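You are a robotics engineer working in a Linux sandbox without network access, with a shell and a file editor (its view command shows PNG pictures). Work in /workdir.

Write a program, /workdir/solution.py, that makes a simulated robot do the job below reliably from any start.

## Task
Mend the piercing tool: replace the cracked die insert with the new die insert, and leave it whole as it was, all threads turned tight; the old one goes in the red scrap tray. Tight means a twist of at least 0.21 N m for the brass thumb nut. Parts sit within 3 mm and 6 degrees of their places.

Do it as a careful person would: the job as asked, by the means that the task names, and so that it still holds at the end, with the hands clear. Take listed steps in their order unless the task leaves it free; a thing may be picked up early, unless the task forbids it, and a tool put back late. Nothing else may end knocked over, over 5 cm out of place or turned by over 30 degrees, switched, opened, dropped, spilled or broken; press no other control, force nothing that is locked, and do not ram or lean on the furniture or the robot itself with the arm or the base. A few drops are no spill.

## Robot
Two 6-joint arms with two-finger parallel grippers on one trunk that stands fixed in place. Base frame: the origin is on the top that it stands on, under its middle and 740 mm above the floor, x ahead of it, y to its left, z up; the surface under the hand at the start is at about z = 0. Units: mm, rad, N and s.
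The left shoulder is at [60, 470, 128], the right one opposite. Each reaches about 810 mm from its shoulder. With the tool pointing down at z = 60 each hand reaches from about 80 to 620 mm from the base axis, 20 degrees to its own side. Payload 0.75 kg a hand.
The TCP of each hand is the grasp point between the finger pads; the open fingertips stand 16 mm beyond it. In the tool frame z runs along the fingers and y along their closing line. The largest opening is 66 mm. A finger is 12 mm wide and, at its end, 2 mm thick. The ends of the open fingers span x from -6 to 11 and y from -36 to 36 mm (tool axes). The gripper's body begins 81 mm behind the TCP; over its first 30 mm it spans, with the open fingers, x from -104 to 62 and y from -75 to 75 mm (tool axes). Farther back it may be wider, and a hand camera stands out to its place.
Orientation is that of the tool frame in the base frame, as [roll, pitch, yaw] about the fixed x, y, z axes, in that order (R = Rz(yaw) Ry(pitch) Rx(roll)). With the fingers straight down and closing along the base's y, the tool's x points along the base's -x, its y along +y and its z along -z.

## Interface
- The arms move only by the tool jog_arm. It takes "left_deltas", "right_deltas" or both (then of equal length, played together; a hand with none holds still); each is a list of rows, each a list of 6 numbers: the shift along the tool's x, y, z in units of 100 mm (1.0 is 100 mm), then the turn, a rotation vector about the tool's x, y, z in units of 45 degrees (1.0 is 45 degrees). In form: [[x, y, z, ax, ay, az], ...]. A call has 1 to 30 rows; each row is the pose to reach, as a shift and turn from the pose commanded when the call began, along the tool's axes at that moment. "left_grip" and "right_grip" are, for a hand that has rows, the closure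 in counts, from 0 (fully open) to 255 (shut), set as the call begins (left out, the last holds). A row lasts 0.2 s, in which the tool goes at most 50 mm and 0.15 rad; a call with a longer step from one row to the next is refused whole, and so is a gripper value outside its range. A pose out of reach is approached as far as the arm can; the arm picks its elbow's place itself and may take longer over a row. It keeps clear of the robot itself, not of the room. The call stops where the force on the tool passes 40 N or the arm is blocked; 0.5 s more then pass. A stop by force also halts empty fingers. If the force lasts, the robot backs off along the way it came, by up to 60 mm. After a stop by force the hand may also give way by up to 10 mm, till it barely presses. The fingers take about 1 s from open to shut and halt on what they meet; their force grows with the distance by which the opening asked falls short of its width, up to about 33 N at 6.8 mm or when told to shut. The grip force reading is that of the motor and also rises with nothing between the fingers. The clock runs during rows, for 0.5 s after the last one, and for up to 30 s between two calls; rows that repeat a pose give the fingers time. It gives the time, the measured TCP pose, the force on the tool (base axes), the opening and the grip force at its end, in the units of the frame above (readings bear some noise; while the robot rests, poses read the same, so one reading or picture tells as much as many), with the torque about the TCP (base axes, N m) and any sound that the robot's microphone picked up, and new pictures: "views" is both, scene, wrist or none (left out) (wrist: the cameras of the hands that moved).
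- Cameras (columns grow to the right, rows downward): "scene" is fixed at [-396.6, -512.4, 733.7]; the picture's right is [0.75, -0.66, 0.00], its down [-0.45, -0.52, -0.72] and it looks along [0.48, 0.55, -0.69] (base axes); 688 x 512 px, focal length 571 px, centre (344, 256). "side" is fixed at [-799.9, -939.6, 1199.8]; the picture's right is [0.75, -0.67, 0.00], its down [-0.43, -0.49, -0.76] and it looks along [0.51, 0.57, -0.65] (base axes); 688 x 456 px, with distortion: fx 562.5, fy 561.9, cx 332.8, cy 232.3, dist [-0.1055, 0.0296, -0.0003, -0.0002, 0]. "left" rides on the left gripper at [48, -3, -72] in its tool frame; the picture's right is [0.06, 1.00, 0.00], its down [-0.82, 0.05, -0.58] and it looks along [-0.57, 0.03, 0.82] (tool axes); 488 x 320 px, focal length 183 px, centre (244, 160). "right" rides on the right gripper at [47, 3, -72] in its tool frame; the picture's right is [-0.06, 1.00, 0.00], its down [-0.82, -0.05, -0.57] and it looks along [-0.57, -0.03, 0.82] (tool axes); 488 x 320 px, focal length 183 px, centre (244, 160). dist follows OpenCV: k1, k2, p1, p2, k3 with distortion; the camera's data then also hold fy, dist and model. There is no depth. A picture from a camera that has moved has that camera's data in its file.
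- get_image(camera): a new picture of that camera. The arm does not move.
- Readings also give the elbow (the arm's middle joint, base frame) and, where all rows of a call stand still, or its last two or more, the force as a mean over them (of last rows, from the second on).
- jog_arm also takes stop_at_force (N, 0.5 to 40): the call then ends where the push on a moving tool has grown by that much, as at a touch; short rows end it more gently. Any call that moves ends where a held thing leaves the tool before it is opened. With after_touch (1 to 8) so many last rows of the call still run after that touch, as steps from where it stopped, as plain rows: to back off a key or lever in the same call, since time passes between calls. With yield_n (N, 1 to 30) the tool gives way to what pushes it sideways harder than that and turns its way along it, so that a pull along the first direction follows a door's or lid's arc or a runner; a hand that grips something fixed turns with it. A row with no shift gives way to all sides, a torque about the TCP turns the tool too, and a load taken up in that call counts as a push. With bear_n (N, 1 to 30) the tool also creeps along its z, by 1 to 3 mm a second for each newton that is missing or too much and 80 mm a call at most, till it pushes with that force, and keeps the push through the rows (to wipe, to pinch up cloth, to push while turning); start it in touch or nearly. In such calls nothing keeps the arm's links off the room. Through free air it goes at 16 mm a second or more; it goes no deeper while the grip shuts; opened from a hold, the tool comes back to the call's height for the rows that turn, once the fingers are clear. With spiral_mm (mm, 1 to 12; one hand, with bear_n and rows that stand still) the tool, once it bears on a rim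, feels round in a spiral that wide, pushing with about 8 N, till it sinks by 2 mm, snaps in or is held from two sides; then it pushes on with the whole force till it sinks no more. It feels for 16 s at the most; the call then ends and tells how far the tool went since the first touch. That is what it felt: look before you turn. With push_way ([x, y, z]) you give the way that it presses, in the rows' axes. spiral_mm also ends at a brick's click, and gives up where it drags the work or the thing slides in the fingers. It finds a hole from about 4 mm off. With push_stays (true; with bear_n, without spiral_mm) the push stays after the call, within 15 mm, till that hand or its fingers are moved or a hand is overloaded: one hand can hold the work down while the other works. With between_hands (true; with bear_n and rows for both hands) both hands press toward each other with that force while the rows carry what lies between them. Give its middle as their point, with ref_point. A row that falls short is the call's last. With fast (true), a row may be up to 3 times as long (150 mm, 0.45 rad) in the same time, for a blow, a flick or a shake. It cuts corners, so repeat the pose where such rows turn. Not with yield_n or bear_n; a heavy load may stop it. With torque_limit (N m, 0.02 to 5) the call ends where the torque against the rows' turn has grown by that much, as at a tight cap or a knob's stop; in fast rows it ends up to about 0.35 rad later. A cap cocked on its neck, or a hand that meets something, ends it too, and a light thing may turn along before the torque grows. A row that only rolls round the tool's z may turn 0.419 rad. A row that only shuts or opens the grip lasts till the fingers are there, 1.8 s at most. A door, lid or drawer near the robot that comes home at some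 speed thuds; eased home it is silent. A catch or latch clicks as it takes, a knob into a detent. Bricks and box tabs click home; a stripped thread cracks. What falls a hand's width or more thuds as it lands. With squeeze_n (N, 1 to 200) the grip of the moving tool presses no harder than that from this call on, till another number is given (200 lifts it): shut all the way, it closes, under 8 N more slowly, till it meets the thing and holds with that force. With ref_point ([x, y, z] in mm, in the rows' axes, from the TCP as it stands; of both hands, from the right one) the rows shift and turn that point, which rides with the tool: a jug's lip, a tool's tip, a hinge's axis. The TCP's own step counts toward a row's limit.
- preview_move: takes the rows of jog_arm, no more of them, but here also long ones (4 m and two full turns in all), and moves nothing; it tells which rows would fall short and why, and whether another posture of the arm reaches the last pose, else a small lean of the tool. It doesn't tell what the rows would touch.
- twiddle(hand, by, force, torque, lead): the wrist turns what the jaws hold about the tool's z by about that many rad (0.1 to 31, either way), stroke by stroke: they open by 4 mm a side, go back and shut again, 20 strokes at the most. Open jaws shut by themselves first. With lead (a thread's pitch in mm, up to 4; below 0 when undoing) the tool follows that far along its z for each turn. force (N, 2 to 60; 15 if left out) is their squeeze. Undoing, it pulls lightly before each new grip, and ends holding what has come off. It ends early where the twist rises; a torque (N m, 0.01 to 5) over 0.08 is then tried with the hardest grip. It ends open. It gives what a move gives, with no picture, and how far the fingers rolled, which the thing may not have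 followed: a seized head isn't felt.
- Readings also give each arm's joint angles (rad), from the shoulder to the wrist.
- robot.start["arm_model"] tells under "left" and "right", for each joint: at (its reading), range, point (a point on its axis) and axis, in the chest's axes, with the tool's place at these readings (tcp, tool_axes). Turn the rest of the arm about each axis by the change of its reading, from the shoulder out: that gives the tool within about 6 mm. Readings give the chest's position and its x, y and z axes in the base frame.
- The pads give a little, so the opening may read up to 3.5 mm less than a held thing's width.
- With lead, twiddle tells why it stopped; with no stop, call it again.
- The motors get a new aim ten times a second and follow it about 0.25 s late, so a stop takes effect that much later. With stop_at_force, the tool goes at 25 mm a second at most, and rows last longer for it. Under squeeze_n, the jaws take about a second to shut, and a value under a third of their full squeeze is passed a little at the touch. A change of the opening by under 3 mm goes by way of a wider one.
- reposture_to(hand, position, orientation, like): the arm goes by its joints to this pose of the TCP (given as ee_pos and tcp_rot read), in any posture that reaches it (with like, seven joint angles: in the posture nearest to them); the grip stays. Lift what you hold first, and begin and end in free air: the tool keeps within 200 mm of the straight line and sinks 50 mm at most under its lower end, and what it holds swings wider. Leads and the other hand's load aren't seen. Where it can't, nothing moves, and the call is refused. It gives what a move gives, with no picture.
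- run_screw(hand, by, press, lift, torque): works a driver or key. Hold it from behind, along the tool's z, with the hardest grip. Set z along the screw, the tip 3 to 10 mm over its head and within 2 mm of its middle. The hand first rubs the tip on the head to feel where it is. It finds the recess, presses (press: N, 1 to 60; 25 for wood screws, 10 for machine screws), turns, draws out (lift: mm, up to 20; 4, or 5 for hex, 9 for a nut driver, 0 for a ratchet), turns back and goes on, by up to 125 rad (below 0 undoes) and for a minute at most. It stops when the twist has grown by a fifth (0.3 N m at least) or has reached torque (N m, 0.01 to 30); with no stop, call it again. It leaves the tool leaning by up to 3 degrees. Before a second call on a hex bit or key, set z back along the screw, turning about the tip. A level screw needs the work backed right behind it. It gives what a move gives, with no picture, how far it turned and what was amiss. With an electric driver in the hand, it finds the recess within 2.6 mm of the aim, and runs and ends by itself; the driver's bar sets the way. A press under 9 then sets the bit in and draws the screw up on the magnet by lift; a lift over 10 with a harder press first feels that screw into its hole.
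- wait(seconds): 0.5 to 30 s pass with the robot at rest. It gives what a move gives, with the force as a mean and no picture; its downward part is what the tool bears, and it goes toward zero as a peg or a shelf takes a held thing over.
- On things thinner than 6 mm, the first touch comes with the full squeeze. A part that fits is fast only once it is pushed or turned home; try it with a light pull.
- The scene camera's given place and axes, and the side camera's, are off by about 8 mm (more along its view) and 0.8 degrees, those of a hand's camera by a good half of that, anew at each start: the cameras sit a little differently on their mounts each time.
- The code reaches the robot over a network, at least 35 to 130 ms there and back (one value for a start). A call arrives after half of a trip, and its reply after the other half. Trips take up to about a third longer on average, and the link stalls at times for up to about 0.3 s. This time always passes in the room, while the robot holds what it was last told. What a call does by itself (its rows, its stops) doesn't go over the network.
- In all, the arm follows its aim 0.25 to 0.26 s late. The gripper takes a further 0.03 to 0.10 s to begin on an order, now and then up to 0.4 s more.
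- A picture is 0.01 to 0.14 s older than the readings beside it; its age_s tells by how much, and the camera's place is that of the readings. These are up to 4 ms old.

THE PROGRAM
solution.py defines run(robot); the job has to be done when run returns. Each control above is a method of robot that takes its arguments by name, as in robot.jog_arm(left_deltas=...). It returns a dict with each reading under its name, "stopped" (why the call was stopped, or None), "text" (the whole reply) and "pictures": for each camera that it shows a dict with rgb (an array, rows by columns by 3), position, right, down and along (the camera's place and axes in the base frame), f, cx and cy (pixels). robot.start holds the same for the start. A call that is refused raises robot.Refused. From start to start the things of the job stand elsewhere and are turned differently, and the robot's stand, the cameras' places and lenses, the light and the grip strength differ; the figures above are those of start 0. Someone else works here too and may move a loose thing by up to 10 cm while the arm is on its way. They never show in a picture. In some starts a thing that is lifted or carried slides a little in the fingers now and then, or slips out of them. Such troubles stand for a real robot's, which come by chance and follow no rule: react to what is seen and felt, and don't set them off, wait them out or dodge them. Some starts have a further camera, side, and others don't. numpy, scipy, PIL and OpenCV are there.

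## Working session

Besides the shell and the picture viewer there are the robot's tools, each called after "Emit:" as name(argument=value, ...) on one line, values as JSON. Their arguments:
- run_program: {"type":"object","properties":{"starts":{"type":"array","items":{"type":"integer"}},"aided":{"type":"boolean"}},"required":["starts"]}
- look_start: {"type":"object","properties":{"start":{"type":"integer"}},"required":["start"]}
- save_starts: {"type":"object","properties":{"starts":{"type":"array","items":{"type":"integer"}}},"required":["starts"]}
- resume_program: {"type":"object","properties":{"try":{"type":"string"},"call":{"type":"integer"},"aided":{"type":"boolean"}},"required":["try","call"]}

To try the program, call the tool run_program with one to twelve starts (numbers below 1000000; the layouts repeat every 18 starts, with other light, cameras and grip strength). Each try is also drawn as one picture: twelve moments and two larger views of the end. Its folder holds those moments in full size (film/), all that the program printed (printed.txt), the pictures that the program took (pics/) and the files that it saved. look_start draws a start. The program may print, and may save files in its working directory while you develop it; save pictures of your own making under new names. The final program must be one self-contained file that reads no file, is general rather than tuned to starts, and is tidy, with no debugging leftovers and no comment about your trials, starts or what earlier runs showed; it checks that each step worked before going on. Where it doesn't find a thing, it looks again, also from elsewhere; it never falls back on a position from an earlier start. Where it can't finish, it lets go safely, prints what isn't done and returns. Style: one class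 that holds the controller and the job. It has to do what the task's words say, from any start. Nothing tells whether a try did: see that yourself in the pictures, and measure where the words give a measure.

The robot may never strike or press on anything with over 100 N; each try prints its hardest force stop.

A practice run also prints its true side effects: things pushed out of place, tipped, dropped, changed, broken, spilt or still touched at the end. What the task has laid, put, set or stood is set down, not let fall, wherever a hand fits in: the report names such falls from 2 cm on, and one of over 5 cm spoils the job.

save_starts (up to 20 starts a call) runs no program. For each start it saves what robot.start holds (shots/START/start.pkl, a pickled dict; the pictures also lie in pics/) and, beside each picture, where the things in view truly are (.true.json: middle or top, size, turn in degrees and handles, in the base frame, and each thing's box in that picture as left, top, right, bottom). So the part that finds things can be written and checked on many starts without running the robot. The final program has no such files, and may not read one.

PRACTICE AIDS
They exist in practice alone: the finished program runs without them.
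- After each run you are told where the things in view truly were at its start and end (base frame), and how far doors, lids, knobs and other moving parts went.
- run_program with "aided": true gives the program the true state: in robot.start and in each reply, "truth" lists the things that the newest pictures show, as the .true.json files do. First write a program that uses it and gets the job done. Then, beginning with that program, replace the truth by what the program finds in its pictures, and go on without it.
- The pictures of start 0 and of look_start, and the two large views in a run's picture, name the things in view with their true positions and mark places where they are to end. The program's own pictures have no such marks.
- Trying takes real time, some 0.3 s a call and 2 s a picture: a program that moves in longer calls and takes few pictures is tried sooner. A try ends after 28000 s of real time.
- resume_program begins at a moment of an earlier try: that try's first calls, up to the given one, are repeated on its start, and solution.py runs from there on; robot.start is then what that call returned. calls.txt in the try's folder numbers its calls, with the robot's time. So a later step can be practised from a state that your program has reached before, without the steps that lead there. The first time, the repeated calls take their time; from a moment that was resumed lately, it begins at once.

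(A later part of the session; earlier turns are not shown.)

```bash
cd /workdir; cat src/a_geom.py src/b_fit.py src/c_fingers.py
```

```text
import itertools
from types import SimpleNamespace as Record

import cv2
import numpy as np
from scipy.optimize import minimize
from scipy.spatial import cKDTree
from scipy.spatial.transform import Rotation

DEG = np.pi / 180
UP = np.array([0.0, 0.0, 1.0])


# ---------------------------------------------------------------- poses (4 x 4, mm)

def pose(shift=(0, 0, 0), turn=(0, 0, 0)):
    T = np.eye(4)
    T[:3, :3] = cv2.Rodrigues(np.asarray(turn, float))[0]
    T[:3, 3] = shift
    return T


def flat(x, y, z=0.0, yaw=0.0):
    return pose((x, y, z), (0, 0, yaw))


def inv(T):
    out = np.eye(4)
    out[:3, :3] = T[:3, :3].T
    out[:3, 3] = -T[:3, :3].T @ T[:3, 3]
    return out


def six(T):
    """Shift and rotation vector of a pose."""
    return np.r_[T[:3, 3], Rotation.from_matrix(T[:3, :3]).as_rotvec()]


def apply(T, points):
    return np.asarray(points, float) @ T[:3, :3].T + T[:3, 3]


def shifted(T, shift):
    return pose(shift) @ T


def yaw_of(T):
    return np.arctan2(T[1, 0], T[0, 0])


def upright(T):
    return flat(*T[:3, 3], yaw_of(T))


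def wrap(angle, period=2 * np.pi):
    return (angle + period / 2) % period - period / 2


def norm(v):
    return np.linalg.norm(v, axis=-1)


def unit(v):
    return v / np.maximum(norm(v), 1e-9)[..., None]


# ---------------------------------------------------------------- shapes

SPACING = 1.5
ROUND = np.c_[np.cos(np.arange(16) * np.pi / 8), np.sin(np.arange(16) * np.pi / 8), np.zeros(16)]


def line(a, b, face1=(0, 0, 0), face2=(0, 0, 0), spacing=SPACING):
    """Edge samples, one a row: point, tangent and the normals of the two faces that meet there."""
    a, b = np.asarray(a, float), np.asarray(b, float)
    n = max(1, int(norm(b - a) / spacing))
    points = a + np.outer((np.arange(n) + 0.5) / n, b - a)
    return np.c_[points, np.tile(np.r_[unit(b - a), face1, face2], (n, 1))]


def ring(x, r, z, side=1, hole=False):
    n = int(max(16, 2 * np.pi * r / SPACING))
    angle = (np.arange(n) + 0.5) * 2 * np.pi / n
    out = np.c_[np.cos(angle), np.sin(angle), np.zeros(n)]
    cap = np.tile(side * UP, (n, 1))
    return np.c_[r * out + (x, 0, z), np.cross(UP, out), cap, -cap if hole else out]


def prism(corners, z0, z1):
    corners = np.c_[np.asarray(corners, float), np.zeros(len(corners))]
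    ahead = np.roll(corners, -1, 0)
    normals = unit(np.cross(ahead - corners, UP))
    edges = []
    for a, b, n, before in zip(corners, ahead, normals, np.roll(normals, 1, 0)):
        edges += [line(a + z1 * UP, b + z1 * UP, UP, n), line(a + z0 * UP, b + z0 * UP, -UP, n),
                  line(a + z0 * UP, a + z1 * UP, before, n)]
    planes = np.r_[np.c_[normals, (normals * corners).sum(1)], [[0, 0, 1, z1], [0, 0, -1, -z0]]]
    return Record(edges=np.vstack(edges), solids=[planes], barrels=[])


def box(length, width, z0, z1, x=0.0):
    signs = np.array([[-1, -1], [1, -1], [1, 1], [-1, 1]])
    return prism(signs * (length / 2, width / 2) + (x, 0), z0, z1)


def cylinder(r, z0, z1):
    planes = np.r_[np.c_[ROUND, np.full(len(ROUND), 0.98 * r)], [[0, 0, 1, z1], [0, 0, -1, -z0]]]
    return Record(edges=np.r_[ring(0, r, z1), ring(0, r, z0, -1)], solids=[planes], barrels=[(z0 * UP, z1 * UP, r)])


def hole(r, z, x=0.0):
    return Record(edges=ring(x, r, z, hole=True), solids=[], barrels=[])


def join(*shapes):
    return Record(edges=np.vstack([s.edges for s in shapes]),
                  solids=[p for s in shapes for p in s.solids],
                  barrels=[b for s in shapes for b in s.barrels])


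def placed(shape, T):
    R, shift = T[:3, :3], T[:3, 3]
    return Record(edges=shape.edges @ np.kron(np.eye(4), R.T) + np.r_[shift, np.zeros(9)],
                  solids=[np.c_[p[:, :3] @ R.T, p[:, 3] + p[:, :3] @ R.T @ shift] for p in shape.solids],
                  barrels=[(*apply(T, (a, b)), r) for a, b, r in shape.barrels])


def hidden(solids, eye, points, margin):
    """Which points the convex solids, grown by the margin, hide from the eye."""
    out = np.zeros(len(points), bool)
    rays = points - eye
    for planes in solids:
        rate = rays @ planes[:, :3].T
        rate[np.abs(rate) < 1e-9] = 1e-9
        t = (planes[:, 3] + margin - planes[:, :3] @ eye) / rate
        enter = np.maximum(np.where(rate < 0, t, 0).max(1), 0)
        out |= enter < np.minimum(np.where(rate > 0, t, 1).min(1), 1)
    return out


# ---------------------------------------------------------------- fitting shapes to pictures

def make_view(picture):
    rgb = np.ascontiguousarray(picture["rgb"], np.uint8)
    f, centre = picture["f"], np.array([picture["cx"], picture["cy"]]) - 0.5
    if picture.get("dist") is not None:
        ideal = np.array([[f, 0, centre[0]], [0, f, centre[1]], [0, 0, 1]])
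        lens = ideal.copy()
        lens[1, 1] = picture.get("fy", f)
        maps = cv2.initUndistortRectifyMap(lens, np.array(picture["dist"], float), None, ideal,
                                           rgb.shape[1::-1], cv2.CV_32FC1)
        rgb = cv2.remap(rgb, *maps, cv2.INTER_CUBIC, borderMode=cv2.BORDER_REPLICATE)
    T = pose(picture["position"])
    axes = np.c_[picture["right"], picture["down"], picture["along"]]
    T[:3, :3] = Rotation.from_matrix(axes).as_matrix()
    image = cv2.GaussianBlur(rgb.astype(np.float32), (0, 0), 0.6)
    return Record(image=image, f=f, centre=centre, T=T, size=np.array(rgb.shape[1::-1]),
                  masked=np.zeros(rgb.shape[:2], bool))


def project(view, points):
    return view.f * points[..., :2] / np.maximum(points[..., 2:], 1.0) + view.centre


def sample(image, uv):
    uv = uv.astype(np.float32)
    return cv2.remap(image, uv[..., 0], uv[..., 1], cv2.INTER_LINEAR, borderMode=cv2.BORDER_REPLICATE)


def in_sight(view, uv, border=3):
    inside = ((uv >= border) & (uv <= view.size - 1 - border)).all(-1)
    col, row = np.moveaxis(np.clip(np.round(uv), 0, view.size - 1).astype(int), -1, 0)
    return inside & ~view.masked[row, col]


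def cover(view, points):
    """Leave the patch that these points (camera frame) span out of all fitting."""
    uv = np.clip(project(view, points[points[:, 2] > 0]), -5000, 5000)
    if len(uv):
        hull = cv2.convexHull(np.round(uv).astype(np.int32))
        cv2.fillConvexPoly(view.masked.view(np.uint8), hull, 1)
        cv2.polylines(view.masked.view(np.uint8), [hull], True, 1, 6)


def outline(view, shape, T, blockers=()):
    """The edge samples of a shape at T (camera frame) that the picture should show."""
    eye = inv(T)[:3, 3]
    edges = [shape.edges]
    for a, b, r in shape.barrels:
        side = np.cross(unit(b - a), eye - a)
        near = r / max(norm(side), r)
        if near < 0.95:
            toward, across = r * near * unit(np.cross(side, b - a)), r * np.sqrt(1 - near ** 2) * unit(side)
            edges += [line(a + toward + sign * across, b + toward + sign * across) for sign in (-1, 1)]
    edges = np.vstack(edges)
    points = apply(T, edges[:, :3])
    edges = edges[(points[:, 2] > 8) & in_sight(view, project(view, points))]
    keep = ~hidden(shape.solids, eye, edges[:, :3], -0.05)
    for other, at in blockers:
        keep &= ~hidden(other.solids, inv(at)[:3, 3], apply(inv(at) @ T, edges[:, :3]), 1.0)
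    edges = edges[keep]
    uv = project(view, apply(T, edges[:, :3]))
    along = project(view, apply(T, edges[:, :3] + edges[:, 3:6])) - uv
    normal = unit(along[:, ::-1] * (1, -1))
    weight = np.minimum(norm(along) * SPACING / 2, 1.0)
    sight = eye - edges[:, :3]
    crease = ((edges[:, 6:9] * sight).sum(1) > 0) & ((edges[:, 9:] * sight).sum(1) > 0)
    if len(uv):
        i, j = cKDTree(uv).query_pairs(2.8, output_type="ndarray").T
        twin = (np.abs((normal[i] * normal[j]).sum(1)) > 0.9) & (
            norm(np.cross(edges[j, :3] - edges[i, :3], edges[i, 3:6])) > 1.2)
        for a, b in ((i[twin], j[twin]), (j[twin], i[twin])):
            weight[np.unique(a[crease[a] | ~crease[b]])] *= 0.1
    return Record(points=edges[:, :3], uv=uv, normal=normal, weight=weight, crease=crease)


def find_edges(view, seen, reach):
    """Offset (pixels, along the normal) and strength of the likeliest edge near each sample."""
    steps = np.arange(-reach - 1, reach + 1.01, 0.5)
    spots = seen.uv[:, None] + steps[:, None] * seen.normal[:, None]
    along = (seen.normal[:, ::-1] * (1, -1))[:, None]
    profile = sum(sample(view.image, spots + k * along) for k in (-0.8, 0, 0.8)) / 3
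    slope = norm(profile[:, 2:] - profile[:, :-2])
    left, mid, right, steps = slope[:, :-2], slope[:, 1:-1], slope[:, 2:], steps[2:-2]
    merit = ((mid >= left) & (mid > right)) * np.sqrt(mid) * np.exp(-0.7 * (steps / reach) ** 2)
    pick = (np.arange(len(mid)), merit.argmax(1))
    bend = np.minimum(left[pick] - 2 * mid[pick] + right[pick], -1e-6)
    offset = steps[pick[1]] + 0.25 * np.clip((left[pick] - right[pick]) / bend, -1, 1)
    return offset, mid[pick] * (merit[pick] > 0)


def fit(view, shape, T, pivot, spread, blockers=(), begin=None, reaches=(5, 3, 2, 1.5)):
    """Refine the pose T of a shape in the camera frame on the picture's edges.

    The change is a shift and turn in the frame `pivot`, with standard deviations `spread`."""
    local = inv(pivot) @ T
    change = np.zeros(6) if begin is None else six(inv(pivot) @ begin @ inv(local))
    prior = np.diag(1 / np.asarray(spread, float) ** 2)
    result = Record(T=T, score=0.0, support=0.0, change=change, info=prior)
    for reach in reaches:
        seen = outline(view, shape, pivot @ pose(change[:3], change[3:]) @ local, blockers)
        if len(seen.uv) < 12:
            return result
        offset, strength = find_edges(view, seen, reach)
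        found = seen.uv + offset[:, None] * seen.normal
        trust = seen.weight * np.clip((strength - 2.5) / 12, 0, 1)
        points = apply(local, seen.points)
        for width in (1.3 * reach, reach, 0.7 * reach):
            turned = apply(pose(turn=change[3:]), points)
            at = apply(pivot, turned + change[:3])
            miss = ((found - project(view, at)) * seen.normal).sum(1)
            pull = np.c_[seen.normal, -(seen.normal * at[:, :2]).sum(1) / at[:, 2]]
            pull = (view.f * pull / at[:, 2:]) @ pivot[:3, :3]
            J = np.c_[pull, np.cross(turned, pull)]
            w = trust * np.clip(1 - (miss / width) ** 2, 0, 1) ** 2 / (0.4 * reach) ** 2
            info = J.T @ (w[:, None] * J)
            change = change + np.linalg.solve(info + prior, J.T @ (w * miss) - prior @ change)
    good = np.clip((strength - 3) / 4, 0, 1) * np.clip(2.5 - np.abs(miss) / 0.4, 0, 1)
    share = seen.weight * np.where(seen.crease, 0.4, 1.0)
    return Record(T=pivot @ pose(change[:3], change[3:]) @ local, score=share @ good / share.sum(),
                  support=seen.weight @ good, change=change, info=info)


def slide_search(view, shape, T, reach, rolls=(0,), blockers=(), count=3):
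    """Poses near T, by turns of the camera alone, whose outline lies best on the picture's edges."""
    seen = outline(view, shape, T, blockers)
    if len(seen.uv) < 12:
        return []
    every = slice(None, None, 1 + len(seen.uv) // 250)
    weight = (seen.weight * np.where(seen.crease, 0.4, 1.0))[every]
    soft = cv2.GaussianBlur(view.image, (0, 0), 0.8)
    gx, gy = (cv2.Sobel(soft, cv2.CV_32F, *d, scale=0.125) for d in ((1, 0), (0, 1)))
    maps = []
    for angle in np.arange(8) * np.pi / 8:
        across = norm(np.float32(np.cos(angle)) * gx + np.float32(np.sin(angle)) * gy)
        maps.append(across / (across + 10))
    maps = [np.maximum(maps[k] - maps[k - 4], 0) * ~view.masked for k in range(8)]
    maps = [np.pad(cv2.GaussianBlur(m, (0, 0), 1.2), reach) for m in maps]
    rays = apply(T, seen.points[every])
    middle = unit(weight @ unit(rays))
    slant = np.arctan2(seen.normal[every, 1], seen.normal[every, 0])
    span = 2 * reach + 1
    peaks = []
    for roll in rolls:
        spin = pose(turn=roll * middle)
        uv = np.clip(np.round(project(view, apply(spin, rays))), 0, view.size - 1).astype(int)
        total = np.zeros((span, span), np.float32)
        for (col, row), k, w in zip(uv, np.round((slant + roll) * 8 / np.pi).astype(int) % 8, weight):
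            total += np.float32(w) * maps[k][row:row + span, col:col + span]
        for row, col in np.argwhere(total == cv2.dilate(total, np.ones((7, 7), np.uint8)))[:400]:
            peaks.append((total[row, col], np.array([col, row]) - reach, spin))
    chosen, poses = [], []
    for _, shift, spin in sorted(peaks, key=lambda peak: -peak[0]):
        if len(poses) < count and all(norm(shift - other) > 4 for other in chosen):
            aim = unit(np.r_[project(view, middle * 100) + shift - view.centre, view.f])
            chosen.append(shift)
            poses.append(pose(turn=np.cross(middle, aim)) @ spin @ T)
    return poses


def register(view, shape, T, pivot, spread, blockers=(), reach=40):
    """Like fit, for a camera whose aim may be off by many pixels."""
    found = fit(view, shape, T, pivot, spread, blockers)
    if found.score < 0.75:
        for begin in slide_search(view, shape, T, reach, np.arange(-2, 3) * reach / 700, blockers):
            other = fit(view, shape, T, pivot, spread, blockers, begin, (8, 6, 4, 3, 2, 1.5))
            found = max(found, other, key=lambda one: one.score)
    return found


# ---------------------------------------------------------------- the fingers as the hand camera sees them

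FINGER_EDGES = np.array([
    [[10.88, 0.07, 16.19], [2.16, -0.04, 16.04]],
    [[-1.00, -0.09, 16.88], [-25.66, 6.72, -51.11]],
    [[8.45, 2.08, 15.69], [18.36, 23.30, -33.14]],
    [[12.33, 6.51, -45.03], [19.94, 7.41, -53.15]],
    [[19.59, 7.87, -55.11], [6.37, 7.74, -55.18]],
    [[-16.62, 24.56, -48.03], [-12.30, 23.08, -37.08]]])
FINGER_HULLS = [
    np.array([[10.5, 0.5, 16], [0, 0.5, 16], [9, 2, 16], [-36, 10.5, -82], [21, 29, -46], [0, 45, -70]]),
    np.array([[23, 6, -40], [26.5, 8, -46], [24, 24, -41], [20, 40, -50], [-10, 20, -80], [0, 45, -70]])]


def on_finger(points, side, opening):
    return points * (1, side, 1) + (0, side * opening / 2, 0)


def finger_shape(opening):
    edges = [line(*on_finger(edge, side, opening), spacing=1.0) for edge in FINGER_EDGES for side in (-1, 1)]
    return Record(edges=np.vstack(edges), solids=[], barrels=[])


def mask_fingers(view, mount, opening):
    for hull in FINGER_HULLS:
        for side in (-1, 1):
            cover(view, apply(inv(mount), on_finger(hull, side, opening)))
```

```bash
cd /workdir; cat src/d_arm.py src/e_parts.py src/f_search.py
```

```text
# ---------------------------------------------------------------- arm kinematics

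JOINTS = [0, 1, 3, 4, 5, 6]
ROW_UNITS = np.r_[[100.0] * 3, [np.pi / 4] * 3]


def make_chain(start, hand):
    model = start["arm_model"][hand]
    chest = np.round(start["chest position"])
    tcp = pose(model["tcp"] + chest)
    tcp[:3, :3] = Rotation.from_matrix(np.transpose(model["tool_axes"])).as_matrix()
    return Record(at=np.array(model["at"])[JOINTS], limits=np.array(model["range"])[JOINTS], tcp=tcp,
                  points=np.array(model["point"])[JOINTS] + chest, axes=unit(np.array(model["axis"])[JOINTS]))


def forward(chain, q):
    """Tool pose, Jacobian and the joints' places at the joint angles q."""
    T, points, axes = np.eye(4), np.zeros((6, 3)), np.zeros((6, 3))
    for j, (point, axis, angle) in enumerate(zip(chain.points, chain.axes, q - chain.at)):
        points[j], axes[j] = apply(T, point), T[:3, :3] @ axis
        step = pose(turn=axis * angle)
        step[:3, 3] = point - step[:3, :3] @ point
        T = T @ step
    T = T @ chain.tcp
    return T, np.c_[np.cross(axes, T[:3, 3] - points), axes].T, points


def difference(goal, T):
    """Shift and turn, in base axes, that lead from T to the goal."""
    return np.r_[goal[:3, 3] - T[:3, 3], Rotation.from_matrix(goal[:3, :3] @ T[:3, :3].T).as_rotvec()]


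def nudged(T, change):
    """The pose T after a shift and a turn about its origin, both in base axes."""
    out = pose(turn=change[3:]) @ T
    out[:3, 3] = T[:3, 3] + change[:3]
    return out


def solve_joints(chain, goal, q):
    """Joint angles near q that reach the goal, or None."""
    for _ in range(25):
        T, J, _ = forward(chain, q)
        step = np.linalg.lstsq(J, difference(goal, T), rcond=None)[0]
        q = q + step * min(1, 0.6 / max(np.abs(step).max(), 1e-9))
        if np.abs(step).max() < 2e-3:
            return q
    return None


# ---------------------------------------------------------------- the robot's body as balls (x, y, z, radius)

def rod(a, b, count):
    return np.linspace(a, b, count)


GRIPPER = np.r_[rod((0, -50, -101, 28), (0, 50, -101, 28), 5), rod((42, 0, -90, 22), (-85, 0, -104, 24), 6),
                rod((0, 0, -135, 45), (0, 0, -200, 40), 3)]
FINGER = np.r_[rod((5, 0, 11, 5), (3, 4, -12, 10), 4), rod((1, 9, -26, 15), (-5, 21, -65, 26), 3)]
MAST = [cylinder(50, 0, 44.8), placed(cylinder(16, 15, 420), pose((0, 0, 91), (0, -0.32, 0))), cylinder(34, 45, 102)]
ARM_FOOT = [cylinder(107, 0, 20), cylinder(60, 20, 90), cylinder(48, 90, 155), box(130, 74, 0, 45, -135)]


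def hand_balls(opening):
    return np.vstack([GRIPPER] + [np.c_[on_finger(FINGER[:, :3], side, opening), FINGER[:, 3]] for side in (-1, 1)])


def posture(chain, poses, balls):
    """For many hand poses at once: the balls of hand and arm, the elbow, the wrist's turn and the reach to spare."""
    shoulder, axes = chain.points[1], poses[:, :3, :3].swapaxes(1, 2)
    upper, fore, hand = norm(np.diff([*chain.points[[1, 2, 4]], chain.tcp[:3, 3]], axis=0))
    wrist = poses[:, :3, 3] - hand * axes[:, 2]
    span = norm(wrist - shoulder)
    out = unit((wrist - shoulder) * (1, 1, 0))
    rise = np.arcsin((wrist - shoulder)[:, 2] / span) + np.arccos(
        np.clip((upper ** 2 + span ** 2 - fore ** 2) / (2 * upper * span), -1, 1))
    elbow, knee = (shoulder + upper * (np.cos(a)[:, None] * out + np.outer(np.sin(a), UP)) for a in (rise, rise + 0.2))
    links = np.r_[rod(shoulder, knee, 11)[4:], rod(elbow, wrist, 9)[:-1]].swapaxes(0, 1)
    back = np.einsum("nij,nj->in", axes, unit(elbow - wrist))
    turn = np.abs(np.arctan2(back[1], back[0]))
    spare = np.min([upper + fore - span, 100 * (chain.limits[4, 1] - np.arccos(-back[2])),
                    300 * (chain.limits[5, 1] - 0.25 - turn)], 0)
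    return Record(centres=np.hstack([balls[:, :3] @ axes + poses[:, None, :3, 3], links]),
                  radii=np.r_[balls[:, 3], [24] * 7, 46, [30] * 7], elbow=elbow, turn=turn, spare=spare)


# ---------------------------------------------------------------- the things (origin under the middle)

STUDS = (-55.0, 55.0)
DOWELS = (-18.0, 18.0)
HEXAGON = 12.65 * np.c_[np.cos(np.arange(0.5, 6) * np.pi / 3), np.sin(np.arange(0.5, 6) * np.pi / 3)]
STUD = join(cylinder(11.05, 25, 47), cylinder(4.05, 47, 70.6), cylinder(3, 70.6, 73.2))
BASE = join(box(160, 89.5, 0, 23.5), hole(5.4, 25), *[placed(STUD, flat(x, 0)) for x in STUDS],
            *[box(22.4, 24.4, 0, 6, x) for x in (-91.2, 91.2)], *[hole(4.35, 9.4, x) for x in (-92.5, 92.5)])
INSERT = join(box(56, 36, 0, 18), hole(4.9, 18), *[hole(3, 18, x) for x in DOWELS])
PLATE = join(box(140, 36, 0, 12), hole(5.1, 12), *[hole(4.35, 12, x) for x in STUDS])
NUT = join(cylinder(9, 0, 5.7), cylinder(14.6, 5.7, 15.1), hole(4.2, 16))
PUNCH = join(cylinder(4.5, 0, 15), cylinder(10.3, 15, 31.4), prism(HEXAGON, 31.4, 47.4))
HOLDER = join(box(50, 50, 0, 19.6), hole(6, 19.6))
TRAY = prism([(x * 64 + 11 * np.cos(a), y * 44 + 11 * np.sin(a))
              for k, (x, y) in enumerate([(1, 1), (-1, 1), (-1, -1), (1, -1)])
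              for a in (k + np.array([0, 0.5, 1])) * np.pi / 2], 1, 29.5)
TRAY.solids = [np.r_[TRAY.solids[0], [cut]]
               for cut in ((1, 0, 0, -72), (-1, 0, 0, -72), (0, 1, 0, -52), (0, -1, 0, -52), (0, 0, 1, 4))]

# The leaflet leans on its stand and shows eight blue drawings (place on the sheet, height, darkness).
LEAFLET = placed(prism([(-96, 0), (96, 0), (37, 265)], -210, 210), flat(0, 0, 0, np.pi / 2) @ pose(turn=(np.pi / 2, 0, 0)))
DRAWINGS = [(-143, 202, 40, 1.1), (-43, 187, 42, 0.45), (53, 177, 76, 0.45), (157, 195, 66, 0.5),
            (-150, 49, 52, 0.45), (-50, 51, 54, 0.45), (52, 70, 52, 1.1), (155, 67, 44, 1.1)]
SHEET = np.mgrid[-200:201:10, 10:241:10, 0:1].reshape(3, -1).T
INK = sum(darkness * np.exp(-norm((SHEET[:, :2] - (x, y)) @ [[1, 0.25], [0, 1]] / (44, height / 2)) ** 4)
          for x, y, height, darkness in DRAWINGS)
INK_SPOTS = apply(pose((0, -96, 2), (1.107, 0, 0)), SHEET)

# Lower and upper bounds of warmth, greenness and brightness.
BLUE = ((-3, -0.4, -2.2), (-0.3, 0.4, 0.1))
PALE_BLUE = ((-3, -0.25, -2.2), (-0.14, 0.2, 0.1))
RED = ((0.5, -2, -2), (4, -0.2, 0.1))
BRASS = ((0.3, 0.02, -2), (4, 1.5, 0.5))
BROWN = ((0.08, -0.4, -2.2), (1.2, 0.1, -0.2))
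DARK = ((-0.3, -0.2, -3), (0.2, 0.15, -0.45))
BLACK = ((-0.15, -0.2, -4), (0.3, 0.2, -0.85))
STEEL = ((-0.25, -0.12, -0.75), (0.12, 0.12, 0.6))
PAPER = ((-0.15, -0.15, -0.8), (0.25, 0.15, 0.5))


def make_thing(name, shape, colour, folds, **handling):
    return Record(name=name, shape=shape, colour=colour, symmetry=2 * np.pi / folds, height=shape.edges[:, 2].max(),
                  T=None, sure=False, seated=False, host=None, **handling)


def make_parts():
    """Each part with its seat in the tool, the pins that guide it there over its lead, and how it is gripped."""
    punch = make_thing("punch", PUNCH, STEEL, 6, seat=flat(0, 0, 44), lead=15, pins=(0,), fits=(0,),
                       grip=48, width=22, grasps=range(30, 360, 60), weight=1.0, swing=0.02)
    nuts = [make_thing(which + " thumb nut", NUT, BRASS, 360, seat=flat(x, 0, 59), lead=7, pins=(0,),
                       fits=range(0, 360, 30), grip=18.5, width=28, grasps=range(0, 360, 30), weight=0.6, swing=0.004)
            for which, x in zip(("first", "second"), STUDS)]
    plate = make_thing("stripper plate", PLATE, BROWN, 2, seat=flat(0, 0, 47), lead=26, pins=STUDS, fits=(0,),
                       grip=18, width=36, grasps=(0, 180), weight=4.6, swing=0.05)
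    old, new = (make_thing(which + " die insert", INSERT, STEEL, 2, seat=flat(0, 0, 25), lead=9, pins=DOWELS,
                           fits=(0, 180), grip=20, width=36, grasps=(0, 180), weight=2.7, swing=0.05)
                for which in ("cracked", "new"))
    return punch, nuts, plate, old, new


# ---------------------------------------------------------------- finding things on the table

def shades(view):
    """Warmth, greenness and brightness of each pixel, as logarithms and against the table's white."""
    logs = np.log(view.image + 6)
    light = logs.mean(2)
    logs -= np.median(logs[~view.masked & (light >= np.median(light[~view.masked]))], 0)
    return logs @ np.float32([[1, -0.5, 1 / 3], [0, 1, 1 / 3], [-1, -0.5, 1 / 3]])


def from_above(view, image, grid, z):
    points = apply(inv(view.T), np.dstack([*grid, np.full(grid[0].shape, z)]))
    uv = project(view, points)
    return sample(image, uv), in_sight(view, uv) & (points[..., 2] > 8)


def edge_field(image, valid):
    """Edge strength and doubled direction as a complex number, so that clutter cancels out."""
    slope = cv2.Sobel(image, cv2.CV_32F, 1, 0, scale=0.125) + 1j * cv2.Sobel(image, cv2.CV_32F, 0, 1, scale=0.125)
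    field = (slope ** 2).sum(2) * cv2.erode(valid.astype(np.uint8), None)
    field = field / (np.abs(field) + 60)
    return cv2.GaussianBlur(field.real, (0, 0), 0.8), cv2.GaussianBlur(field.imag, (0, 0), 0.8)


def peaks_of(field, floor, count):
    peaks = np.argwhere((field == cv2.dilate(field, np.ones((9, 9), np.uint8))) & (field > floor))
    return peaks[np.argsort(-field[tuple(peaks.T)])[:count]]


def colour_share(view, thing, T):
    """The share of the thing's picture, at T in the camera frame, that has its colour."""
    mask = np.zeros(view.masked.shape, np.uint8)
    uv = np.clip(project(view, apply(T, thing.shape.edges[::3, :3])), -2000, 2000)
    cv2.fillConvexPoly(mask, cv2.convexHull(np.round(uv).astype(np.int32)), 1)
    inside = (cv2.erode(mask, None) > 0) & ~view.masked
    return (cv2.inRange(shades(view), *thing.colour)[inside] > 0).sum() / (inside.sum() + 1)


def search(view, thing, centre, radius, blockers=(), count=6):
    """Places within the radius where the thing may lie on the table, the likeliest first."""
    shape = thing.shape
    size = norm(shape.edges[:, :2]).max()
    cell = max(size / 30, radius / 250, 0.7 * norm(view.T[:3, 3] - (*centre, 0)) / view.f)
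    pad = int(size / cell) + 2
    steps = np.arange(-int(radius / cell) - pad, int(radius / cell) + pad + 1) * cell
    grid, span = np.meshgrid(centre[0] + steps, centre[1] + steps), len(steps) - 2 * pad
    blur = 0.4 * cell * view.f / norm(view.T[:3, 3] - (*centre, 0))
    image = cv2.GaussianBlur(view.image, (0, 0), blur)
    level = shape.edges[np.abs(shape.edges[:, 5]) < 0.1]
    level = level[::1 + len(level) // 200]
    fields = {z: edge_field(*from_above(view, image, grid, z)) for z in np.unique(level[:, 2].round())}
    best, best_yaw = np.zeros((span, span), np.float32), np.zeros((span, span))
    for yaw in np.arange(0, thing.symmetry, 2.5 * cell / size):
        seen = level[~hidden(shape.solids, apply(inv(flat(*centre, 0, yaw)), view.T[:3, 3]), level[:, :3], -0.05)]
        spots = (apply(flat(0, 0, 0, yaw), seen[:, :3])[:, :2] / cell).round().astype(int) + pad
        total = np.zeros_like(best)
        for (col, row), z, slant in zip(spots, seen[:, 2].round(), 2 * (np.arctan2(seen[:, 4], seen[:, 3]) + yaw)):
            for field, weight in zip(fields[z], (np.cos(slant), np.sin(slant))):
                total -= np.float32(weight / len(seen)) * field[row:row + span, col:col + span]
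        best_yaw[total > best] = yaw
        best = np.maximum(best, total)
    tint, valid = from_above(view, cv2.inRange(shades(view), *thing.colour), grid, np.median(level[:, 2]))
    tint = cv2.blur(np.float32(tint > 0) * valid, (pad, pad)) / (cv2.blur(np.float32(valid), (pad, pad)) + 0.01)
    best *= np.minimum(tint / 0.3, 1)[pad:-pad, pad:-pad]
    places = []
    for row, col in peaks_of(best, 0.03, count):
        T = inv(view.T) @ flat(grid[0][0, col + pad], grid[1][row + pad, 0], 0, best_yaw[row, col])
        found = fit(view, shape, T, T, (8, 8, 0.012 * norm(T[:3, 3]), 0.012, 0.012, 0.2), blockers)
        found.rough, found.tint = best[row, col], colour_share(view, thing, found.T)
        found.merit = found.score * min(found.tint / 0.35, 1)
        found.T = view.T @ found.T
        places.append(found)
    return sorted(places, key=lambda place: -place.merit)


def search_leaflet(view, cell=12, radius=720):
    """The pose in which the leaflet's drawings best match the picture, and how well they do."""
    tones = shades(view)
    blue = cv2.GaussianBlur(np.float32(cv2.inRange(tones, *PALE_BLUE) > 0), (0, 0), 1.5)
    black = cv2.dilate(np.float32(cv2.inRange(tones, *BLACK) > 0), np.ones((5, 5), np.uint8))
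    traits = np.dstack([cv2.GaussianBlur(-tones[..., 2], (0, 0), 1.5), blue, black])

    def match(place):
        T = inv(view.T) @ flat(*place[:2], 0, place[2] / 150)
        points = apply(T, INK_SPOTS)
        uv = project(view, points)
        found = sample(traits, uv[None])[0]
        seen = in_sight(view, uv) & (points[:, 2] > 30) & ((found[:, 2] < 0.5) | (INK > 0.6))
        if seen.mean() < 0.2 or (inv(T)[:3, 3] - INK_SPOTS[0]) @ (0, -2, 1) < 50:
            return 0.0
        by_shade, by_colour, _ = unit((found[seen] - found[seen].mean(0)).T) @ unit(INK[seen] - INK[seen].mean())
        return by_shade * np.clip(by_colour / 0.4, 0, 1) * seen.mean() ** 0.2

    weights = (INK > 0.35) / (INK > 0.35).sum() - (INK < 0.02) / (INK < 0.02).sum()
    spots, weights = INK_SPOTS[weights != 0][::5], weights[weights != 0][::5]
    pad, span = 240 // cell, 2 * radius // cell + 1
    steps = (np.arange(span + 2 * pad) - pad) * cell - radius
    layers = {z: np.multiply(*from_above(view, blue, np.meshgrid(steps, steps), z)) for z in set(spots[:, 2])}
    places = [(0, 0, 0)]
    for yaw in np.arange(0, 360, 6) * DEG:
        cells = (apply(flat(0, 0, 0, yaw), spots)[:, :2] / cell).round().astype(int) + pad
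        total = sum(np.float32(weight) * layers[z][row:row + span, col:col + span]
                    for (col, row), z, weight in zip(cells, spots[:, 2], weights))
        places += [(steps[col + pad], steps[row + pad], 150 * yaw) for row, col in peaks_of(total, 0.02, 12)]
    best = min((minimize(lambda place: -match(place), begin, method="Nelder-Mead",
                         options=dict(initial_simplex=begin + 10 * np.eye(4, 3), xatol=0.5, fatol=0.01))
                for begin in sorted(places, key=match)[-6:]), key=lambda result: result.fun)
    return Record(merit=-best.fun, T=flat(*best.x[:2], 0, best.x[2] / 150))
```

```bash
cd /workdir; cat src/g_control.py src/h_plan.py
```

```text
# ---------------------------------------------------------------- controller and job

FINGERS_DOWN = pose(turn=(np.pi, 0, 0))
FINGERTIP = 16.0
WIDE_OPEN = 66.0
DEAD_BAND = np.array([2.6, 16.0, 7.7, 3.0, 3.6, 3.0]) / 1000
LEAST_TURN = np.array([0.5, 0.4, 0.4, 1.0, 0.8, 2.0]) / 1000
SHOULDER = np.eye(6)[1]
SHOULDER_GIVE = 6e-6
ARM_WEIGHT = 9.0
POSE_SPREAD = np.r_[[0.025, 0.012, 0.012, 0.05, 0.025, 0.08], [0.4] * 3, [0.004] * 3, [7.0, 7.0, 2.0]]
DRIFT_SPREAD = np.r_[[0.5] * 3, [0.003] * 3]
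MOUNT_SPREAD = [3, 3, 6, 0.005, 0.005, 0.005]
CAMERA_SPREAD = [6, 6, 10, 0.012, 0.012, 0.012]
MARGIN = 25.0
ELBOW_ROOM = 20.0
PITCH = 1.25
THREAD = 7.0
TIGHT = 0.4


def hand_at(x, y, z, yaw):
    """Fingers down, the tool's x (the camera's side) toward the yaw."""
    return flat(x, y, z, yaw) @ FINGERS_DOWN


def raised(T, height):
    return shifted(T, height * UP)


class Mender:
    """Does the job. InterruptedError means that a step has to be tried again, RuntimeError that it can't be done."""

    def __init__(self, robot):
        self.robot = robot
        self.arms = [self.make_arm(name) for name in ("left", "right")]
        self.note(robot.start)
        self.cameras = [name for name in robot.start["pictures"] if name not in ("left", "right")]
        self.tool = make_thing("piercing tool", BASE, BLUE, 2)
        self.holder = make_thing("punch holder", HOLDER, DARK, 4)
        self.tray = make_thing("scrap tray", TRAY, RED, 2)
        self.leaflet = make_thing("leaflet", LEAFLET, PAPER, 1, merit=0.65, wanted=True)
        self.punch, self.nuts, self.plate, self.old, self.new = make_parts()
        self.parts = [self.punch, *self.nuts, self.plate, self.old, self.new]
        self.things = [self.tool, self.holder, self.tray, self.leaflet, *self.parts]
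        for part in self.parts[:-1]:
            part.host = self.tool
            self.set_seated(part, True)

    def make_arm(self, name):
        chain = make_chain(self.robot.start, name)
        spread = np.r_[POSE_SPREAD, DRIFT_SPREAD]
        mount = inv(self.reading(self.robot.start, name)) @ make_view(self.robot.start["pictures"][name]).T
        return Record(name=name, chain=chain, shoulder=chain.points[1], read=chain.tcp, slack=np.zeros(6),
                      errors=np.zeros(len(spread)), doubt=np.diag(spread ** 2), nominal=mount, mount=mount,
                      mounts=[], load=None, located=False, resting=False)

    # ------------------------------------------------------------ where the hands and the things are

    @staticmethod
    def reading(reply, name):
        turn = Rotation.from_euler("xyz", reply[name + "_tcp_rot"])
        return pose(reply[name + "_ee_pos"], turn.as_rotvec())

    def note(self, reply):
        for arm in self.arms:
            read = self.reading(reply, arm.name)
            travel = norm(difference(read, arm.read) * (1, 1, 1, 60, 60, 60))
            keep = np.r_[np.ones(len(POSE_SPREAD)), np.full(6, np.exp(-travel / 80))]
            arm.errors = arm.errors * keep
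            arm.doubt = arm.doubt * np.outer(keep, keep) + np.diag(
                (1 - keep ** 2) * np.r_[POSE_SPREAD, DRIFT_SPREAD] ** 2)
            angles = np.array(reply[arm.name + "_joint angles"])[JOINTS]
            exact = solve_joints(arm.chain, read, angles)
            arm.read, arm.q = read, angles if exact is None else exact
            arm.opening = reply[arm.name + "_opening"]
            arm.twist = read[:3, 2] @ reply[arm.name + "_moment"]
        return reply

    def error_map(self, arm, q):
        """How joint offsets, the camera's mount, the stand and drift put the hand off its reading."""
        T, J, _ = forward(arm.chain, q)
        return np.c_[J, np.kron(np.eye(2), T[:3, :3]), np.eye(6)[:, :3], np.eye(6)]

    def tcp(self, arm):
        """Where the hand truly is."""
        return nudged(arm.read, self.error_map(arm, arm.q) @ arm.errors)

    def place_of(self, thing):
        for arm in self.arms:
            if arm.load is thing:
                return self.tcp(arm) @ thing.in_hand
        return self.tool.T @ thing.seat if thing.seated else thing.T

    def set_seated(self, part, seated):
        part.seated = seated
        self.tool.shape = join(BASE, *[placed(one.shape, one.seat) for one in self.parts if one.seated])
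        self.tool.height = self.tool.shape.edges[:, 2].max()

    def others(self, *left_out):
        """The things with a known place of their own."""
        return [thing for thing in self.things
                if thing.T is not None and not thing.seated and all(thing is not one for one in left_out)]

    # ------------------------------------------------------------ moving

    def wrist_turn(self, arm, T):
        home = arm.shoulder - T[:3, 3]
        return wrap(yaw_of(T) - np.arctan2(home[1], home[0]))

    def path(self, arm, corners, step):
        """Poses along straight lines, turning the way that keeps the wrist within its range."""
        poses = corners[:1]
        for start, goal in zip(corners, corners[1:]):
            turn = wrap(yaw_of(goal) - yaw_of(start))
            turn += 2 * np.pi * round((self.wrist_turn(arm, goal) - self.wrist_turn(arm, start) - turn) / (2 * np.pi))
            lean = six(inv(start) @ flat(0, 0, 0, -turn) @ goal)[3:]
            change = np.r_[goal[:3, 3] - start[:3, 3], 0, 0, turn]
            n = int(np.ceil(1.25 * max(norm(change[:3]) / step, np.hypot(turn, norm(lean)) / 0.11, 0.1)))
            shares = np.arange(1, n + 1) / n
            poses += [nudged(start @ pose(turn=lean * share), change * share)
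                      for share in shares * (1 + 3 * shares - 2 * shares ** 2) / 2]
        return poses

    def sag(self, arm, T):
        """The angle by which the shoulder gives under the arm and its load."""
        return norm(T[:2, 3] - arm.shoulder[:2]) * (ARM_WEIGHT + (arm.load.weight if arm.load else 0)) * SHOULDER_GIVE

    def take_load(self, arm, part):
        before = self.sag(arm, arm.read)
        if arm.load:
            arm.load.T = self.place_of(arm.load)
        arm.load = part
        arm.slack = arm.slack + SHOULDER * (self.sag(arm, arm.read) - before)

    def joints_for(self, arm, goal, q):
        """The joint readings at which the true hand is at the goal, or as near as the arm's length lets it."""
        aim = nudged(goal, -self.error_map(arm, q) @ arm.errors)
        wrist = apply(aim @ inv(arm.chain.tcp), arm.chain.points[4]) - arm.shoulder
        length = norm(np.diff(arm.chain.points[[1, 2, 4]], axis=0)).sum()
        angles = solve_joints(arm.chain, shifted(aim, unit(wrist) * min(length - 2 - norm(wrist), 0)), q)
        if angles is None:
            raise InterruptedError("the %s arm can't take a pose" % arm.name)
        return angles

    def follow(self, arm, path, opening=None, touching=False):
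        """Lead the true hand along the poses, feeding each joint's friction forward and easing off at the end."""
        sag = self.sag(arm, self.tcp(arm))
        q, led, turned_at, way, aims = arm.q, arm.q, arm.q, np.zeros(6), []
        slack = np.clip(arm.slack, -DEAD_BAND, DEAD_BAND)
        for goal in path:
            q = self.joints_for(arm, goal, q)
            turns = (np.abs(q - led) > LEAST_TURN) & (np.sign(q - led) != way)
            turned_at, way = np.where(turns, led, turned_at), np.where(turns, np.sign(q - led), way)
            slack = np.where(turns, way * DEAD_BAND, slack)
            led = np.where((q - led) * way > 0, q, led)
            aims.append(led + slack + SHOULDER * (sag - self.sag(arm, goal)))
        eased = slack * ((1, 0, 0, 1, 0, 1) if touching else 1)
        aims += [aims[-1], aims[-1], aims[-1] - eased]
        while aims:
            commanded = forward(arm.chain, arm.q + arm.slack)[0]
            count = len(aims) if len(aims) <= 30 else 22
            reply = self.jog(arm, [six(inv(commanded) @ forward(arm.chain, aim)[0]) for aim in aims[:count]], opening)
            aims = aims[count:]
            if reply["stopped"]:
                raise InterruptedError("the %s arm was stopped: %s" % (arm.name, reply["stopped"]))
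        if not touching:
            trust = np.interp((arm.q - turned_at) * way, (0, 0.003, 0.02, 0.1), (0, 0.5, 0.6, 0.9))
            ahead = np.clip(arm.slack + eased, -1.2 * DEAD_BAND - 0.001, 1.2 * DEAD_BAND + 0.001)
            arm.slack = trust * slack + (1 - trust) * ahead - eased

    def jog(self, arm, rows, opening=None, **options):
        """Play rows (mm, rad), keep track of how far the command lies ahead of the joints, and watch the load."""
        commanded = forward(arm.chain, arm.q + arm.slack)[0] @ pose(rows[-1][:3], rows[-1][3:])
        options[arm.name + "_deltas"] = (np.array(rows) / ROW_UNITS).tolist()
        if opening is not None:
            options[arm.name + "_grip"] = int(round(255 * (1 - min(opening / WIDE_OPEN, 1))))
        reply = self.note(self.robot.jog_arm(**options))
        aim = solve_joints(arm.chain, commanded, arm.q)
        reset = reply["stopped"] or aim is None or "out of reach" in reply["text"]
        arm.slack, arm.resting = np.zeros(6) if reset else aim - arm.q, False
        part = arm.load
        if part and arm.opening < part.width / 2:
            self.take_load(arm, None)
            part.sure = False
            raise InterruptedError("the %s slipped out of the fingers" % part.name)
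        return reply

    def move(self, arm, *goals, step=8.0, **options):
        self.follow(arm, self.path(arm, [self.tcp(arm), *goals], step)[1:], **options)

    def settle(self, arm, goal, within):
        for _ in range(2):
            if norm(difference(goal, self.tcp(arm)) * (1, 1, 0.6, 25, 25, 25)) > within:
                self.move(arm, goal, step=4)

    def relax(self, arm):
        """Stop pressing: bring the command back to where the hand is."""
        self.jog(arm, [six(inv(forward(arm.chain, arm.q + arm.slack)[0]) @ forward(arm.chain, arm.q)[0])] * 2)

    def grip(self, arm, opening):
        self.jog(arm, np.zeros((3, 6)), opening)

    def roll(self, arm, angle, sink=0.0, step=0.41, **options):
        count = int(np.ceil(abs(angle) / step)) or 1
        return self.jog(arm, np.outer(np.arange(1, count + 1) / count, (0, 0, sink, 0, 0, angle)), **options)

    def push(self, arm, goal, within):
        """Go up or down to a goal that may lie beyond a touch; where the hand sticks, wiggle. Returns what is missing."""
        self.move(arm, goal, step=2, touching=True)
        if abs((self.tcp(arm) - goal)[2, 3]) > within:
            self.follow(arm, [shifted(goal, 1.4 * way) for way in ROUND] + [goal], touching=True)
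        return abs((self.tcp(arm) - goal)[2, 3])

    # ------------------------------------------------------------ keeping clear

    def balls(self, opening, part=None, in_hand=None):
        points = apply(in_hand, part.shape.edges[::7, :3]) if part else np.zeros((0, 3))
        return np.r_[hand_balls(opening), np.c_[points, np.zeros(len(points))]]

    def present_balls(self, arm):
        return self.balls(arm.opening, arm.load, arm.load.in_hand) if arm.load else self.balls(WIDE_OPEN)

    def room(self, arm, poses, balls, left_out=()):
        """The arm's posture at each pose, its gap to all things and how far its elbow sticks out behind the stand."""
        body = posture(arm.chain, np.array(poses), balls)
        unseen = [thing.height for thing in self.things if thing.T is None and not thing.seated
                  and (thing is not self.leaflet or thing.wanted)]
        gaps = body.centres[..., 2] - max(unseen, default=-MARGIN)
        obstacles = [(thing.shape, thing.T) for thing in self.others(arm.load, *left_out)]
        for shape, T in obstacles + [(join(*MAST), np.eye(4)), (join(*ARM_FOOT), flat(*arm.shoulder[:2]))]:
            points = apply(inv(T), body.centres)
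            corners = shape.edges[:, :3]
            near = norm(points - np.clip(points, corners.min(0), corners.max(0))) - body.radii < MARGIN
            for planes in shape.solids:
                gaps[near] = np.minimum(gaps[near], (points[near] @ planes[:, :3].T - planes[:, 3]).max(-1))
        body.gap = np.minimum((gaps - body.radii).min(1), MARGIN)
        body.behind = np.maximum(np.abs(body.elbow[:, 1]) - abs(arm.shoulder[1]) - ELBOW_ROOM, 0)
        return body

    def comfort(self, arm, poses, balls, left_out=(), lifts=(0,)):
        """How well the arm can be at each pose and the given heights above it; below zero it can't."""
        body = self.room(arm, [raised(T, lift) for lift in lifts for T in poses], balls, left_out)
        merit = 100 + body.gap - 0.2 * body.behind - 0.1 * np.maximum(60 - body.spare, 0) - body.turn
        return np.where((body.gap > -2) & (body.spare > 4), merit, -1).reshape(len(lifts), -1).min(0)

    def travel(self, arm, goal):
        """Go to the goal by the shortest of many ways that keeps clear of everything."""
        start, balls = self.tcp(arm), self.present_balls(arm)
        across = unit(np.cross(UP, goal[:3, 3] - start[:3, 3]))
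        ways = [[]]
        for z in (65, 85, 105, 125, 150, 180, 220, 270, 315):
            a, b = raised(start, z - start[2, 3]), raised(goal, z - goal[2, 3])
            between = self.path(arm, [a, b], 40)
            ways += [[a], [b], [a, b]]
            for middle in (shifted(between[len(between) // 2], side * across) for side in (-140, -60, 60, 140)):
                ways += [[middle], [a, middle], [middle, b], [a, middle, b]]
        ways.sort(key=lambda way: norm(np.diff(np.array([start, *way, goal])[:, :3, 3], axis=0)).sum())
        best = Record(fault=np.inf)
        for way in ways:
            poses = np.array(self.path(arm, [start, *way, goal], 16))
            body = self.room(arm, poses, balls)
            wanted = np.min([body.gap[end] + 0.15 * norm(poses[:, :3, 3] - poses[end, :3, 3]) for end in (0, -1)], 0)
            fault = ((np.minimum(wanted, MARGIN) - body.gap).max() + body.behind.max() - body.behind[[0, -1]].max()
                     + 5 * max(min(2, body.spare[0]) - body.spare.min(), 0))
            if fault < best.fault - 1:
                best = Record(fault=fault, way=way, body=body)
            if fault < 3:
                break
        if best.body.gap.min() < min(0, *best.body.gap[[0, -1]]) - 3:
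            raise InterruptedError("the %s arm has no clear way" % arm.name)
        self.move(arm, *best.way, goal, step=12 if best.body.behind.max() > 5 else 30,
                  opening=None if arm.load else WIDE_OPEN)

    def rest(self, arm):
        """Take an arm out of the other's way."""
        if not arm.resting:
            bearings = -np.sign(arm.shoulder[1]) * np.array([12, 25]) * DEG
            poses = [flat(*arm.shoulder[:2], 0, bearing) @ hand_at(reach, 0, z, np.pi)
                     for z in (190, 315) for reach in (310, 260) for bearing in bearings]
            self.travel(arm, poses[np.argmax(self.comfort(arm, poses, self.present_balls(arm)).round())])
            arm.resting = True

    def use(self, arm):
        for other in self.arms:
            if other is not arm:
                self.rest(other)
        if self.tool.sure and not arm.located and not self.visit(self.tool, [arm]):
            raise InterruptedError("the %s hand's camera doesn't find the tool" % arm.name)
```

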